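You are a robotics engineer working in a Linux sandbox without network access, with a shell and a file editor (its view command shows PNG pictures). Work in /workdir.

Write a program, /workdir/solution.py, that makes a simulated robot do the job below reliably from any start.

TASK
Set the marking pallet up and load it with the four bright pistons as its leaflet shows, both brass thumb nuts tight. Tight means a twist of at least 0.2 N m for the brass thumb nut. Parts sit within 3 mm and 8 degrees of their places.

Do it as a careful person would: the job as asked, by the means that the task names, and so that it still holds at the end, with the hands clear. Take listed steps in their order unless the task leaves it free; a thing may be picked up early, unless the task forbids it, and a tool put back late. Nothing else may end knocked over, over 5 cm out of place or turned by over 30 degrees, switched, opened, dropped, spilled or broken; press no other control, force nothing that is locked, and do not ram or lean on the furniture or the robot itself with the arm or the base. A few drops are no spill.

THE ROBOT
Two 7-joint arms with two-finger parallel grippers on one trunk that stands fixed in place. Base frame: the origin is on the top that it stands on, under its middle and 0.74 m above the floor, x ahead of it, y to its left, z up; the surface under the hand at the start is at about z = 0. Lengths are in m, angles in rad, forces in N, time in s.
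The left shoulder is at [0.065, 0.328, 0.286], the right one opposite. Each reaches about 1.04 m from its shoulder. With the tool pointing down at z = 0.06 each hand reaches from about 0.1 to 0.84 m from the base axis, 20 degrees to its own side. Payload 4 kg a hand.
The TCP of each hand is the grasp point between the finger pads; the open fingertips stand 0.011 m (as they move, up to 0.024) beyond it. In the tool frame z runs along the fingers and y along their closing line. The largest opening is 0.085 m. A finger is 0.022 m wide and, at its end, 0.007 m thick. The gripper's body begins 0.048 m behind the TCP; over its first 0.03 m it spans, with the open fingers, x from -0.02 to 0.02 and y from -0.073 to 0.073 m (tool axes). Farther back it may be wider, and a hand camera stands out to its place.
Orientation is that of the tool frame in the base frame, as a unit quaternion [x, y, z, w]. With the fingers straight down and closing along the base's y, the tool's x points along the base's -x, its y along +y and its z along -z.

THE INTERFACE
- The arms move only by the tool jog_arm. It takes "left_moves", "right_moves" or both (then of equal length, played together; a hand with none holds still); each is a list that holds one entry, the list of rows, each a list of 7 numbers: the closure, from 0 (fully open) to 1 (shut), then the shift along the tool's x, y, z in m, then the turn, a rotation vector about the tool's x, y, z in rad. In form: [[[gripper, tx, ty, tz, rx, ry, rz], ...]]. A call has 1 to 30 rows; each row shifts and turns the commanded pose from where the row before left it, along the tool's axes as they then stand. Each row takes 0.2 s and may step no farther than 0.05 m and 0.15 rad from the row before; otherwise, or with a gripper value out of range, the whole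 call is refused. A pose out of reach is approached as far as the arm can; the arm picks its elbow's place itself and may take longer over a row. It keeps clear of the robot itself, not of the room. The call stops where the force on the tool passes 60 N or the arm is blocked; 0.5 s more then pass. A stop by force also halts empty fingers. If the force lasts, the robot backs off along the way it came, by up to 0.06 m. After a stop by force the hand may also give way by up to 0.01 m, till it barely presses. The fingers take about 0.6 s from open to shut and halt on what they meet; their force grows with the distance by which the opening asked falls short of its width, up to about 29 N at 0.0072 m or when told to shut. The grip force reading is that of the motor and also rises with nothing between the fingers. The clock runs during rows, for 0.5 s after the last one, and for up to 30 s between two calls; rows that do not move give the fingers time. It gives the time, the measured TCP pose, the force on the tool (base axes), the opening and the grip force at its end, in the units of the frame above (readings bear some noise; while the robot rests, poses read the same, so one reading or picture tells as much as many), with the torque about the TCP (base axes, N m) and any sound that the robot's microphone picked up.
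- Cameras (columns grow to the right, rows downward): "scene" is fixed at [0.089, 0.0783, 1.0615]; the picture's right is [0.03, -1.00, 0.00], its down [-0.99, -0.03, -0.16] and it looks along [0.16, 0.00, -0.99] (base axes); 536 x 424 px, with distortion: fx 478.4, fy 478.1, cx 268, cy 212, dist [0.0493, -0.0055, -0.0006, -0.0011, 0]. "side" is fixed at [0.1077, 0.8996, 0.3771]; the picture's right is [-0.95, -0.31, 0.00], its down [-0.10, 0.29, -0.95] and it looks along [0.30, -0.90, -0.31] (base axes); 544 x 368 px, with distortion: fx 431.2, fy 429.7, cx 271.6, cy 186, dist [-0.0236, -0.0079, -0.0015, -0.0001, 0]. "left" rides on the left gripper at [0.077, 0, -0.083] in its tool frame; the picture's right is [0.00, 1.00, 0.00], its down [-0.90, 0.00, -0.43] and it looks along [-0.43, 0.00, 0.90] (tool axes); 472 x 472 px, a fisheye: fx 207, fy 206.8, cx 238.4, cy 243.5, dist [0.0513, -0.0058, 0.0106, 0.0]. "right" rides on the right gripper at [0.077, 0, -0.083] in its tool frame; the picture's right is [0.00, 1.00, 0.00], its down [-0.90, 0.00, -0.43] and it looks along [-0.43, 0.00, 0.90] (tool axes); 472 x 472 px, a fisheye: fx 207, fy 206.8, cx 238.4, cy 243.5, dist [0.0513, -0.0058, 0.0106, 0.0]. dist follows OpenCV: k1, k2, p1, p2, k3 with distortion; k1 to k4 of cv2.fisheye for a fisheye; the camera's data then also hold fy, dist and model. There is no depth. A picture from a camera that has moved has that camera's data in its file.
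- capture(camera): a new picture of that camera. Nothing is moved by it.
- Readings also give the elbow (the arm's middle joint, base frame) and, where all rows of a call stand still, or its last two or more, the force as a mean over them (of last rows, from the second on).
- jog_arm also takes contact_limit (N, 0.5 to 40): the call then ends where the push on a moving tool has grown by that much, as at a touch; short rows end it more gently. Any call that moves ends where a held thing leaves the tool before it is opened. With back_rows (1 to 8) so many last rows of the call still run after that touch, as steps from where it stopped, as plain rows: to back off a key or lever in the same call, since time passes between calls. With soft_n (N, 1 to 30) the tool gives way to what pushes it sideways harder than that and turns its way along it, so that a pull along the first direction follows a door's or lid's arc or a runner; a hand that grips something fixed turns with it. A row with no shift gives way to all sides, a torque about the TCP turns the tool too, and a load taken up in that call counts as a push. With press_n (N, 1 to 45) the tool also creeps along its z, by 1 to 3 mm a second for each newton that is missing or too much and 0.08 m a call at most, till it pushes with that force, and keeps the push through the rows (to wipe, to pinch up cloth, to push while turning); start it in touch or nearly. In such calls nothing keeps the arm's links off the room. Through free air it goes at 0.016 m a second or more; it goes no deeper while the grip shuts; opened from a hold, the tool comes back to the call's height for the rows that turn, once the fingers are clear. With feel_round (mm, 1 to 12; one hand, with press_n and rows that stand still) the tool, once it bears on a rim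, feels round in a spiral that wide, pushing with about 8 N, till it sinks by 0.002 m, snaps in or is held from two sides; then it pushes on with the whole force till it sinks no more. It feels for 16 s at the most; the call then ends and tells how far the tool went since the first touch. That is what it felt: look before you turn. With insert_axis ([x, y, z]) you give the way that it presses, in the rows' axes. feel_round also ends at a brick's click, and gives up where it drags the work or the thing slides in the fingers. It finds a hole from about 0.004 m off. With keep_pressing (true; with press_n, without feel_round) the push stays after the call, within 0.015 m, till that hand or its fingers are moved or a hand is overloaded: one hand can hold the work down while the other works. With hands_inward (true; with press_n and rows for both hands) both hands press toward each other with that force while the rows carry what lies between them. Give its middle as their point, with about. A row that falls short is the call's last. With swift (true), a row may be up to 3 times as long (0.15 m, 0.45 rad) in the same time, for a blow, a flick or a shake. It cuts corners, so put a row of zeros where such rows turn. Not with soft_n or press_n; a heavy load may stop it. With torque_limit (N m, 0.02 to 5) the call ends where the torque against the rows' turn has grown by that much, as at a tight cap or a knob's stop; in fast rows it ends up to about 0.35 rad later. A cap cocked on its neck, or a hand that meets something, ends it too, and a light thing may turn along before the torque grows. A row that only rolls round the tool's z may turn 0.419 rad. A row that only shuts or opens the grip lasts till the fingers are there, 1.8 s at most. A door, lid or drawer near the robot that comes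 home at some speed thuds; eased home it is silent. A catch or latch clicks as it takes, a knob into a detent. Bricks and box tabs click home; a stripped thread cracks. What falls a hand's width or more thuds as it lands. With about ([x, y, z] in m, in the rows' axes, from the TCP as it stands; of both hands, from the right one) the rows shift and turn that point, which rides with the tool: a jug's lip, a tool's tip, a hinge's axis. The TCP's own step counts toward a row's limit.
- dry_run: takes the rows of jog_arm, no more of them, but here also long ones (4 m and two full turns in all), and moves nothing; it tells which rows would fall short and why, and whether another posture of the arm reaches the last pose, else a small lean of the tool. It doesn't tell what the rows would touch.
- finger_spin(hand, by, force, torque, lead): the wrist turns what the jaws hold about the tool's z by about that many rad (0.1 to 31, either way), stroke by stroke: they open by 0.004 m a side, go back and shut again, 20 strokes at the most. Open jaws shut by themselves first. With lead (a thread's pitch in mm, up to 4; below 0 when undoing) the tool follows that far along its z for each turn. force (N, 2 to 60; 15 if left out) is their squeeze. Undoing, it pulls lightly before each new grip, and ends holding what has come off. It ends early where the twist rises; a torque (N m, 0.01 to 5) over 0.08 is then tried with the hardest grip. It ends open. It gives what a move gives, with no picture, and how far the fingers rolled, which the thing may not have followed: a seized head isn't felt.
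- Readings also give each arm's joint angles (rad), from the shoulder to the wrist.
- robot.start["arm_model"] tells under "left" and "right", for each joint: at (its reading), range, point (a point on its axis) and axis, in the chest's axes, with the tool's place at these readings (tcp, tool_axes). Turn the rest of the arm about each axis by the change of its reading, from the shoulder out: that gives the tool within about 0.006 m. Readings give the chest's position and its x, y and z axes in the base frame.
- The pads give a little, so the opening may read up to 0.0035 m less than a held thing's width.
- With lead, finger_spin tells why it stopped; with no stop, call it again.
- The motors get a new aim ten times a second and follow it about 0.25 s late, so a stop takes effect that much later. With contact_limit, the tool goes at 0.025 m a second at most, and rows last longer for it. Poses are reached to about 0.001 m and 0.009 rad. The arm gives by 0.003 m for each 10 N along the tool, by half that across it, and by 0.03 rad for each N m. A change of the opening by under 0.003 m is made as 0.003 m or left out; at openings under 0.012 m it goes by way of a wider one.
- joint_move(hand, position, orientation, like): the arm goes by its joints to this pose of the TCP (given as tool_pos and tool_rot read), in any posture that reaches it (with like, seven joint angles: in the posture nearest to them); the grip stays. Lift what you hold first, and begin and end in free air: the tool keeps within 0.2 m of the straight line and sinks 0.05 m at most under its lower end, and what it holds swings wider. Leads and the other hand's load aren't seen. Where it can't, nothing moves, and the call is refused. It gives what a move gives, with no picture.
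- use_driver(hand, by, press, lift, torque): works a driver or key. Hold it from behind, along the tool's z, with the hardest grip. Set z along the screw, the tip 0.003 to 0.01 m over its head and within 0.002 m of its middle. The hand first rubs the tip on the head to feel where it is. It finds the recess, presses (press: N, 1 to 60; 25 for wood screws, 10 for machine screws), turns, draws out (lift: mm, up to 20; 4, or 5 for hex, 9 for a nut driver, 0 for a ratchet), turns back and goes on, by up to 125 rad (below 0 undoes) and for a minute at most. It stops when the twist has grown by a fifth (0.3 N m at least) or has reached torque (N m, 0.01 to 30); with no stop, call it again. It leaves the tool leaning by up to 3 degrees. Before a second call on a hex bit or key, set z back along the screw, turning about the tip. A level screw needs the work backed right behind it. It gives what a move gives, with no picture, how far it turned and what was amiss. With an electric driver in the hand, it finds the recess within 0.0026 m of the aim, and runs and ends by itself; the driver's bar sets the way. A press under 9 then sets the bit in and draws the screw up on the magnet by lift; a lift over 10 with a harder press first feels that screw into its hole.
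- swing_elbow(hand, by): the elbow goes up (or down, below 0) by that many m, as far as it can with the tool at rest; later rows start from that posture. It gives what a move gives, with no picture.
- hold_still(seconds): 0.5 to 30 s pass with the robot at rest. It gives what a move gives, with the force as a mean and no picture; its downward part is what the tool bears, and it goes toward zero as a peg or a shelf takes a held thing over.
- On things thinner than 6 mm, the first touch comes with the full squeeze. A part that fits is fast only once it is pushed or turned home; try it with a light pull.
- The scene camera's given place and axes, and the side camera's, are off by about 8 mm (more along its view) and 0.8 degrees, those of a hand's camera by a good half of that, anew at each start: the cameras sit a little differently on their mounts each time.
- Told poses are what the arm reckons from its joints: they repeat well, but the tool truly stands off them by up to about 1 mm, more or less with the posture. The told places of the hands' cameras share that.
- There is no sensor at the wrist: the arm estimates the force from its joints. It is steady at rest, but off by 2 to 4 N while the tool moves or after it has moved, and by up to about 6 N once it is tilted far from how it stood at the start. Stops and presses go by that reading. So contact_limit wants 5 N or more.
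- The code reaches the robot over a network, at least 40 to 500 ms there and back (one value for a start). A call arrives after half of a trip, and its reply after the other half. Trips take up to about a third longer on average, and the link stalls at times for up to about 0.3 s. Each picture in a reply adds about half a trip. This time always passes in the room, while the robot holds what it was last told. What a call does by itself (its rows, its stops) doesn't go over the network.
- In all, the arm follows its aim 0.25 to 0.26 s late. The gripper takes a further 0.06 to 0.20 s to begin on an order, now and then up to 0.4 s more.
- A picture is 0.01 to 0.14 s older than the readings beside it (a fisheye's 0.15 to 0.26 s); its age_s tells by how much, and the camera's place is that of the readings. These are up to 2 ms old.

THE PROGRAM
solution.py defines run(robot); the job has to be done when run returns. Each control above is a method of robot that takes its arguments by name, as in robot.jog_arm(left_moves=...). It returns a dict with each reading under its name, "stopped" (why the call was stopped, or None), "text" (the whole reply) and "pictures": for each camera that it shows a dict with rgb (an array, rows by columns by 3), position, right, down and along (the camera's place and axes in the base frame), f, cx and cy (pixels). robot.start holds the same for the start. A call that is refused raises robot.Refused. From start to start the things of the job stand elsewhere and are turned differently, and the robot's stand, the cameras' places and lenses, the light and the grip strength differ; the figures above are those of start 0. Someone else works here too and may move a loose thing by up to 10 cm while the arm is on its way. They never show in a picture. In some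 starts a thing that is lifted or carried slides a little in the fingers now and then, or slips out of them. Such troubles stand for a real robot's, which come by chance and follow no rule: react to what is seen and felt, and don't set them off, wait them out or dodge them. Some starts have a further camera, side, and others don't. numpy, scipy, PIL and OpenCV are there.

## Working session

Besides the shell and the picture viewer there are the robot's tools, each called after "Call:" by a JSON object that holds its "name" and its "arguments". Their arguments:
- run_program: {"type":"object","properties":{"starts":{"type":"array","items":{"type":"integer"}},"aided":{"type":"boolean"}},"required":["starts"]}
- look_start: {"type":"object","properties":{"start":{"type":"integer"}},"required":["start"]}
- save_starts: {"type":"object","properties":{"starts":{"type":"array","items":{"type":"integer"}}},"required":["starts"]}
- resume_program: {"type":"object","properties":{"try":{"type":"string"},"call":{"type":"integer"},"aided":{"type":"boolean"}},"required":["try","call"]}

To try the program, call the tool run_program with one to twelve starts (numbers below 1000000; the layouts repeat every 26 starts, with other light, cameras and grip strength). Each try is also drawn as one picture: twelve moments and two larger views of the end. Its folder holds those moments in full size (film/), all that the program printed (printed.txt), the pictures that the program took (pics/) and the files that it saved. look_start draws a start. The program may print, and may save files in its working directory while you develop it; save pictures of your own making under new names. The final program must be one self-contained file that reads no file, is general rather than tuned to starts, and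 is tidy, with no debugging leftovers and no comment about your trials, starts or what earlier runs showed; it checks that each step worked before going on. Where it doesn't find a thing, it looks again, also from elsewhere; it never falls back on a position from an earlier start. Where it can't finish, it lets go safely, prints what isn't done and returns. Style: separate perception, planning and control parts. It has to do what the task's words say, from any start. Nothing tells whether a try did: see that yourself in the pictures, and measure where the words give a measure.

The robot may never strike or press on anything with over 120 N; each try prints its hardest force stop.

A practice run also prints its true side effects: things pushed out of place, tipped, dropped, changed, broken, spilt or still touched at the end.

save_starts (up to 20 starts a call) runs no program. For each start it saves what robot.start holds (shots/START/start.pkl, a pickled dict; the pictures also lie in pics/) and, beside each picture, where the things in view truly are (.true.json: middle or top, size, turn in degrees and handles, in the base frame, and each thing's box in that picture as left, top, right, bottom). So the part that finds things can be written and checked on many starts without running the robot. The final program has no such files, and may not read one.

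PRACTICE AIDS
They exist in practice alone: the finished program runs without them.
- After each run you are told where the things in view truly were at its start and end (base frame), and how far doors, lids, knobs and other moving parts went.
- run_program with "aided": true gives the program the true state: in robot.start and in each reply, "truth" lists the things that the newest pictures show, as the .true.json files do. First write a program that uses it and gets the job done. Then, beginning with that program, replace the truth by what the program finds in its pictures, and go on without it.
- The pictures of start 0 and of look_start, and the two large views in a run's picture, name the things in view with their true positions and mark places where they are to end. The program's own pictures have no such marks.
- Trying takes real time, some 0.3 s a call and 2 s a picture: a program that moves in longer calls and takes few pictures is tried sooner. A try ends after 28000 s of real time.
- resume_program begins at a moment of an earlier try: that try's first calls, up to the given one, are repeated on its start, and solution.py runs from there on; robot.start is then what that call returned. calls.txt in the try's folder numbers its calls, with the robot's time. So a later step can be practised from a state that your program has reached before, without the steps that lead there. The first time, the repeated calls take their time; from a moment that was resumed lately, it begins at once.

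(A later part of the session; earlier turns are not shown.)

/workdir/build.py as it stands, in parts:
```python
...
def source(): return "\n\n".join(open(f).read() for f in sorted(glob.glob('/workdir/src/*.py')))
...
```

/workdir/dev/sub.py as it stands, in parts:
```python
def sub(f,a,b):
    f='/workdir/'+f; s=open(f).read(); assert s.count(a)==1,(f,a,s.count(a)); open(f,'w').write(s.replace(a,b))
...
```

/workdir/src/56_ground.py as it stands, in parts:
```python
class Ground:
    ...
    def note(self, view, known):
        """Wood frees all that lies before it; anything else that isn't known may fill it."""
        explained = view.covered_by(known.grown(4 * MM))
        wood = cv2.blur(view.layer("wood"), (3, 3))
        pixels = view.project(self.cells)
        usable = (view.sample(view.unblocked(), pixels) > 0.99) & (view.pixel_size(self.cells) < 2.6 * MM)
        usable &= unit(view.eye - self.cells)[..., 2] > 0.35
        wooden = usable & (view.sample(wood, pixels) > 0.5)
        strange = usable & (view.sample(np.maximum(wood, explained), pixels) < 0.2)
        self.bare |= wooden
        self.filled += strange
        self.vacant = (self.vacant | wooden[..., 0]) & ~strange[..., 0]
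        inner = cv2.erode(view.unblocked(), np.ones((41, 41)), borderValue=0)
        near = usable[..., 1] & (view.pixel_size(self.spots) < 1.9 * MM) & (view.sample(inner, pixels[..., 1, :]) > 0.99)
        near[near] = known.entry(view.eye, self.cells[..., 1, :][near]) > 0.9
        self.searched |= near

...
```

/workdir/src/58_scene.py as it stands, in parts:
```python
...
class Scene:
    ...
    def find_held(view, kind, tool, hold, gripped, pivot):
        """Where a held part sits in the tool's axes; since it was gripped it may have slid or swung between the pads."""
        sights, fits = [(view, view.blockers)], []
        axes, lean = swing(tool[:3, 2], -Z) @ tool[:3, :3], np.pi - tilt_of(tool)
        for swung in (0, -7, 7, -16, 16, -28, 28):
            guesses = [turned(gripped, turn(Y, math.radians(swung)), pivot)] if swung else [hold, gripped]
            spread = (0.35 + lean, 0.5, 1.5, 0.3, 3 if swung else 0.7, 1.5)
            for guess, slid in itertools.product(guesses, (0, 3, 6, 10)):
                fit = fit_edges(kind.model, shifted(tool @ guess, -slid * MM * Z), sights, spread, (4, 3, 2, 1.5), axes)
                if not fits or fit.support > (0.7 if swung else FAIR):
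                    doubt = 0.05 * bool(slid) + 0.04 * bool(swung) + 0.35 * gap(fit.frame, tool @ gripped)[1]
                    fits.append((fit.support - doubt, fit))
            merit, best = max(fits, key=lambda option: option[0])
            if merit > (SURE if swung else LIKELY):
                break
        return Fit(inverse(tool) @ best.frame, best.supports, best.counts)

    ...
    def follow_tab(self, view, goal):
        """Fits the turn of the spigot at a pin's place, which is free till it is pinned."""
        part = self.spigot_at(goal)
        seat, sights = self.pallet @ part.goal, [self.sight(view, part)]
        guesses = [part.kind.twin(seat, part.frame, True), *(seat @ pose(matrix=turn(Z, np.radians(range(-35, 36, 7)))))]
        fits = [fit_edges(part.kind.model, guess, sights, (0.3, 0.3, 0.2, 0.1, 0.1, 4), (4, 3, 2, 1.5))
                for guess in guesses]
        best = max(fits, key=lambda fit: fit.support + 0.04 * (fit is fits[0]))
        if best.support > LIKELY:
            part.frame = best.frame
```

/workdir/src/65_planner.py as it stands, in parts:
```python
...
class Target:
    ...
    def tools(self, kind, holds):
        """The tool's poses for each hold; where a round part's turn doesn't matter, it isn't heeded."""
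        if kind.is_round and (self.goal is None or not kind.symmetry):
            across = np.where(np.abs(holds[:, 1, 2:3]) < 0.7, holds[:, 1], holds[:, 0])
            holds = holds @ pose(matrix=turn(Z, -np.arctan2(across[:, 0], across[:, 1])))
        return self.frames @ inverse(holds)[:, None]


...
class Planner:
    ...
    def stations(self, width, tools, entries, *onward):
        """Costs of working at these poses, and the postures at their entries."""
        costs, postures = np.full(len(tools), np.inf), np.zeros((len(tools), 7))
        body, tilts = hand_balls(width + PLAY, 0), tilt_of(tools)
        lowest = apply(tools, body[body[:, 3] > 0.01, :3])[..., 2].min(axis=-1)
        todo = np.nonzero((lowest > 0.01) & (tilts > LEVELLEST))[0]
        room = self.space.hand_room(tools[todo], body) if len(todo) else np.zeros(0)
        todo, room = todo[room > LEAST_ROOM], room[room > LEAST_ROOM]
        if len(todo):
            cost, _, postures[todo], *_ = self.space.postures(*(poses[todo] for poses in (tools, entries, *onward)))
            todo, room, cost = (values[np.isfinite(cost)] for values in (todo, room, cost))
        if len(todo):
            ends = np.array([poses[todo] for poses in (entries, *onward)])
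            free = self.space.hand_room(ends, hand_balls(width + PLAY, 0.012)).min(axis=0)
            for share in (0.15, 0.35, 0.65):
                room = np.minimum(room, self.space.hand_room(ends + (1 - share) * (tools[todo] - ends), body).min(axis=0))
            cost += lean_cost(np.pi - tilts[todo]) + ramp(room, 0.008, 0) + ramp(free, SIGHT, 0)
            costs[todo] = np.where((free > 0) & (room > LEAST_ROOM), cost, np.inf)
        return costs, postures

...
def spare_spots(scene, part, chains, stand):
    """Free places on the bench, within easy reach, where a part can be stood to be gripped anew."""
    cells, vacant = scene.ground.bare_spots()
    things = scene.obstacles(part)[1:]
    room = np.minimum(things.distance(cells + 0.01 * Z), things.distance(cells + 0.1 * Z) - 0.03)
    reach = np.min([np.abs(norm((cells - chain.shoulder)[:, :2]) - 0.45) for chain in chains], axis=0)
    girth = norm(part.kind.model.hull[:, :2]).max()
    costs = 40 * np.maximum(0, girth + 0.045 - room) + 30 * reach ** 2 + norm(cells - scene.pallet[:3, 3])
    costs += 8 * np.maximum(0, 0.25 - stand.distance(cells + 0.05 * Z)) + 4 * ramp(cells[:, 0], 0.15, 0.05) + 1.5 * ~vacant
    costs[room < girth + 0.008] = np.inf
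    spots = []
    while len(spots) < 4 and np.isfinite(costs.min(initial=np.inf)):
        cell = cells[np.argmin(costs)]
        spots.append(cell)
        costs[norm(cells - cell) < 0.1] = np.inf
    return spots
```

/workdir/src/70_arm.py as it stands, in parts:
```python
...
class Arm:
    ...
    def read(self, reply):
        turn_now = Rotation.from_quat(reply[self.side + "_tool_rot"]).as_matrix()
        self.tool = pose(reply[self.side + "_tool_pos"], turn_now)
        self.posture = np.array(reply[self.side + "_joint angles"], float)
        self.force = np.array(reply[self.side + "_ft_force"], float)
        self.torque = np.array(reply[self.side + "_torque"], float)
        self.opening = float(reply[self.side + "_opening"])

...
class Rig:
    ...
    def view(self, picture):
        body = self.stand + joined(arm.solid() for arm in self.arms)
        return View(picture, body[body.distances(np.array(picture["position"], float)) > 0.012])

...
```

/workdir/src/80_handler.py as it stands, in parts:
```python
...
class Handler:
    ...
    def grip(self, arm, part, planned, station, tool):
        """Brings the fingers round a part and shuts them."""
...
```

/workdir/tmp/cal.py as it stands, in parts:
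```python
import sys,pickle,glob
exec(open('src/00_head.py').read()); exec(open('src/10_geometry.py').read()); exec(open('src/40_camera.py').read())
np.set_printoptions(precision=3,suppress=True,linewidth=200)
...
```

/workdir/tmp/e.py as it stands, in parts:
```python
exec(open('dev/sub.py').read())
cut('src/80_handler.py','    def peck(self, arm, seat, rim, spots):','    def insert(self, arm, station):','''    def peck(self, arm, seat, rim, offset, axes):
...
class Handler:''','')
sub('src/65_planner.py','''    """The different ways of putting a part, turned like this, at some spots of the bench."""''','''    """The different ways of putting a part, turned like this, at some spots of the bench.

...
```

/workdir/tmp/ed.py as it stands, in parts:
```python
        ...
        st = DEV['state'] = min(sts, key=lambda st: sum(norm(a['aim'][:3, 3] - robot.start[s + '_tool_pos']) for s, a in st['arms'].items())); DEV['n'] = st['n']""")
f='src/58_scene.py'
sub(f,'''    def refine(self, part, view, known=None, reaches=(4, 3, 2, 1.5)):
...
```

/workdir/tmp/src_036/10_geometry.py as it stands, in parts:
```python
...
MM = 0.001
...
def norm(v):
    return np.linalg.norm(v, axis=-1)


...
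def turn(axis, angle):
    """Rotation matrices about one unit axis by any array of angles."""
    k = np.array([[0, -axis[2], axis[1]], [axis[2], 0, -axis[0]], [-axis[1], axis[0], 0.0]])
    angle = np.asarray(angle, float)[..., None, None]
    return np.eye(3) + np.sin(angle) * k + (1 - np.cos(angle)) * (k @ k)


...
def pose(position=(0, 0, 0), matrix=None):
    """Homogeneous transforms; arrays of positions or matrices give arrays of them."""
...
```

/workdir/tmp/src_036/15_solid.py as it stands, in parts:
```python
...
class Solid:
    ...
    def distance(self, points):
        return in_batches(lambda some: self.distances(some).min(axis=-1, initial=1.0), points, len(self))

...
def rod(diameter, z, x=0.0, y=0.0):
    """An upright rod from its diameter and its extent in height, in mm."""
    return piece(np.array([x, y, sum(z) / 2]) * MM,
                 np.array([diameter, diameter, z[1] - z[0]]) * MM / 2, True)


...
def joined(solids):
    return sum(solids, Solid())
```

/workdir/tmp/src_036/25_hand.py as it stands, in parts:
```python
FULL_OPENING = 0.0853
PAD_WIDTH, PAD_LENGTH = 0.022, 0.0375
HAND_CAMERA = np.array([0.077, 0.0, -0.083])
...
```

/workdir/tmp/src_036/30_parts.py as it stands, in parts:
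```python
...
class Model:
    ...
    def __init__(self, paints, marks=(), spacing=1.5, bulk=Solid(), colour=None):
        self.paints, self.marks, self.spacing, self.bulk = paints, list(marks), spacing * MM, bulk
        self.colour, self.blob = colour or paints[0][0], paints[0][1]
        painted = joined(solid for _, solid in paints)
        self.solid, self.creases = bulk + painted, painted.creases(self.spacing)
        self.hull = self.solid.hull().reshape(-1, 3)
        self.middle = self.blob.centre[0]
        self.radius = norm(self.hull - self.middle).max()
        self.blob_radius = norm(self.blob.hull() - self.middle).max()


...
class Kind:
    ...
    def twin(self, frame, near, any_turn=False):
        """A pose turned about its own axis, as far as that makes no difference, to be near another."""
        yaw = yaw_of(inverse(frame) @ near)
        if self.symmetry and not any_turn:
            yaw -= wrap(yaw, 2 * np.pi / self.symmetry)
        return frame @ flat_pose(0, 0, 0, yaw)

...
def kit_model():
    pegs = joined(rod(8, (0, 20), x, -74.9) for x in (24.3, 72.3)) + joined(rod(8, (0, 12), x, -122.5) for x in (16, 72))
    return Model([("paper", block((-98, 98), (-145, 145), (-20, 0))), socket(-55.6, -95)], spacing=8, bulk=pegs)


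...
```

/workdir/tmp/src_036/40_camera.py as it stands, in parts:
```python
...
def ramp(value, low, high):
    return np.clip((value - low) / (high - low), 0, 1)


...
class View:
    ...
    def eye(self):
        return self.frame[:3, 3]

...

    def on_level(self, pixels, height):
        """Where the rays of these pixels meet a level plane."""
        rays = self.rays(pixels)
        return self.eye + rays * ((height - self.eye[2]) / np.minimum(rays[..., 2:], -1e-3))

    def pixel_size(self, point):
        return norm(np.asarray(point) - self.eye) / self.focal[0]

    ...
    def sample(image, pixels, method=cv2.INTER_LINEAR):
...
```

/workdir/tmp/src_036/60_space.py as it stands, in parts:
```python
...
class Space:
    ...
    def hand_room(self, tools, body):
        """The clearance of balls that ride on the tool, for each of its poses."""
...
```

```bash
cd /workdir; rm -rf tmp/src_037; cp -r src tmp/src_037
cat > tmp/edit.py <<'EOF'
exec(open('dev/sub.py').read())
sub('src/30_parts.py', """    pegs = joined(rod(8, (0, 20), x, -74.9) for x in (24.3, 72.3)) + joined(rod(8, (0, 12), x, -122.5) for x in (16, 72))
""", """    pegs = joined([rod(8, (0, 20), x, -74.9) for x in (24.3, 72.3)] + [rod(8, (0, 12), x, -122.5) for x in (16, 72)])
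""")
sub('src/56_ground.py', """        near = usable[..., 1] & (view.pixel_size(self.spots) < 1.9 * MM) & (view.sample(inner, pixels[..., 1, :]) > 0.99)
""", """        near = usable[..., 1] & (view.pixel_size(self.spots) < 1.9 * MM)
        near &= view.sample(inner, pixels[..., 1, :]) > 0.99
""")
sub('src/58_scene.py', '''"""Where a held part sits in the tool's axes; since it was gripped it may have slid or swung between the pads."""''',
 '''"""Where a held part sits in the tool's axes; it may have slid or swung between the pads since the grip."""''')
sub('src/58_scene.py', """        guesses = [part.kind.twin(seat, part.frame, True), *(seat @ pose(matrix=turn(Z, np.radians(range(-35, 36, 7)))))]
""", """        turns = pose(matrix=turn(Z, np.radians(range(-35, 36, 7))))
        guesses = [part.kind.twin(seat, part.frame, True), *(seat @ turns)]
""")
sub('src/65_planner.py', """                room = np.minimum(room, self.space.hand_room(ends + (1 - share) * (tools[todo] - ends), body).min(axis=0))
""", """                on_the_way = ends + (1 - share) * (tools[todo] - ends)
                room = np.minimum(room, self.space.hand_room(on_the_way, body).min(axis=0))
""")
sub('src/65_planner.py', """    costs += 8 * np.maximum(0, 0.25 - stand.distance(cells + 0.05 * Z)) + 4 * ramp(cells[:, 0], 0.15, 0.05) + 1.5 * ~vacant
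""", """    costs += 8 * np.maximum(0, 0.25 - stand.distance(cells + 0.05 * Z))
    costs += 4 * ramp(cells[:, 0], 0.15, 0.05) + 1.5 * ~vacant
""")
bar = "# " + "=" * 86 + "\n"
def banner(f, title, blank):
    s = open(f).read()
    open(f, 'w').write(bar + "# " + title + "\n" + bar + "\n" * blank + s)
banner('src/45_fit.py', 'Perception: fitting models to the edges in pictures', 1)
banner('src/56_ground.py', 'Perception: the scene as a whole', 2)
sub('src/40_camera.py', bar + "\n\nBRIGHT", bar + "\nBRIGHT")
EOF
python3 tmp/edit.py; awk 'length>120{print FILENAME": "FNR": "length}' src/*.py
python3 - <<'EOF'
import ast,re,collections
from build import source
s=source(); t=ast.parse(s)
words=collections.Counter(re.findall(r'[A-Za-z_]\w*',s))
defs=set()
for n in ast.walk(t):
    if isinstance(n,(ast.FunctionDef,ast.ClassDef)): defs.add(n.name)
    elif isinstance(n,ast.Name) and isinstance(n.ctx,ast.Store): defs.add(n.id)
    elif isinstance(n,ast.Attribute) and isinstance(n.ctx,ast.Store): defs.add(n.attr)
    elif isinstance(n,ast.alias): defs.add((n.asname or n.name).split('.')[0])
    elif isinstance(n,ast.arg): defs.add(n.arg)
print([d for d in defs if words[d]<2])
# unused locals / args
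for f in ast.walk(t):
    if isinstance(f,ast.FunctionDef):
        st={n.id for n in ast.walk(f) if isinstance(n,ast.Name) and isinstance(n.ctx,ast.Store)}|{a.arg for a in f.args.args}
        ld={n.id for n in ast.walk(f) if isinstance(n,ast.Name) and isinstance(n.ctx,ast.Load)}
        u=st-ld-{'_','self'}
        if u: print(f.name,u)
# attributes stored never loaded
ast_s={n.attr for n in ast.walk(t) if isinstance(n,ast.Attribute) and isinstance(n.ctx,ast.Store)}
ast_l={n.attr for n in ast.walk(t) if isinstance(n,ast.Attribute) and isinstance(n.ctx,ast.Load)}
print(ast_s-ast_l)
print(len(s.split('\n')))
EOF
python3 build.py dev
```

```text
['PAD_LENGTH', 'on_level', 'run', '__add__', '__getitem__', '__len__']
{'radius', 'force'}
3069
3182 lines
```

```bash
cd /workdir; grep -n "on_level\|\.radius\|\.force\b\|PAD_LENGTH" dev/*.py src/*.py | cut -c1-150
cat > tmp/edit.py <<'EOF'
exec(open('dev/sub.py').read())
sub('src/25_hand.py', "PAD_WIDTH, PAD_LENGTH = 0.022, 0.0375", "PAD_WIDTH = 0.022")
sub('src/40_camera.py', '''    def on_level(self, pixels, height):
        """Where the rays of these pixels meet a level plane."""
        rays = self.rays(pixels)
        return self.eye + rays * ((height - self.eye[2]) / np.minimum(rays[..., 2:], -1e-3))

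''', '')
sub('src/30_parts.py', "        self.radius = norm(self.hull - self.middle).max()\n", "")
sub('src/70_arm.py', '''        self.force = np.array(reply[self.side + "_ft_force"], float)\n''', "")
EOF
python3 tmp/edit.py; python3 build.py dev
```

```text
dev/lib.py:22:    im,M=crop(v,apply(F,model.middle) if c is None else c,half or model.radius*1.15,n,gamma)
src/25_hand.py:2:PAD_WIDTH, PAD_LENGTH = 0.022, 0.0375
src/30_parts.py:29:        self.radius = norm(self.hull - self.middle).max()
src/40_camera.py:76:    def on_level(self, pixels, height):
src/70_arm.py:30:        self.force = np.array(reply[self.side + "_ft_force"], float)
3175 lines
```

```bash
cd /workdir; sed -i 's/half or model.radius\*1.15/half or norm(model.hull-model.middle).max()*1.15/' dev/lib.py; python3 -c "
import solution; print('ok')"
```

```text
ok
```

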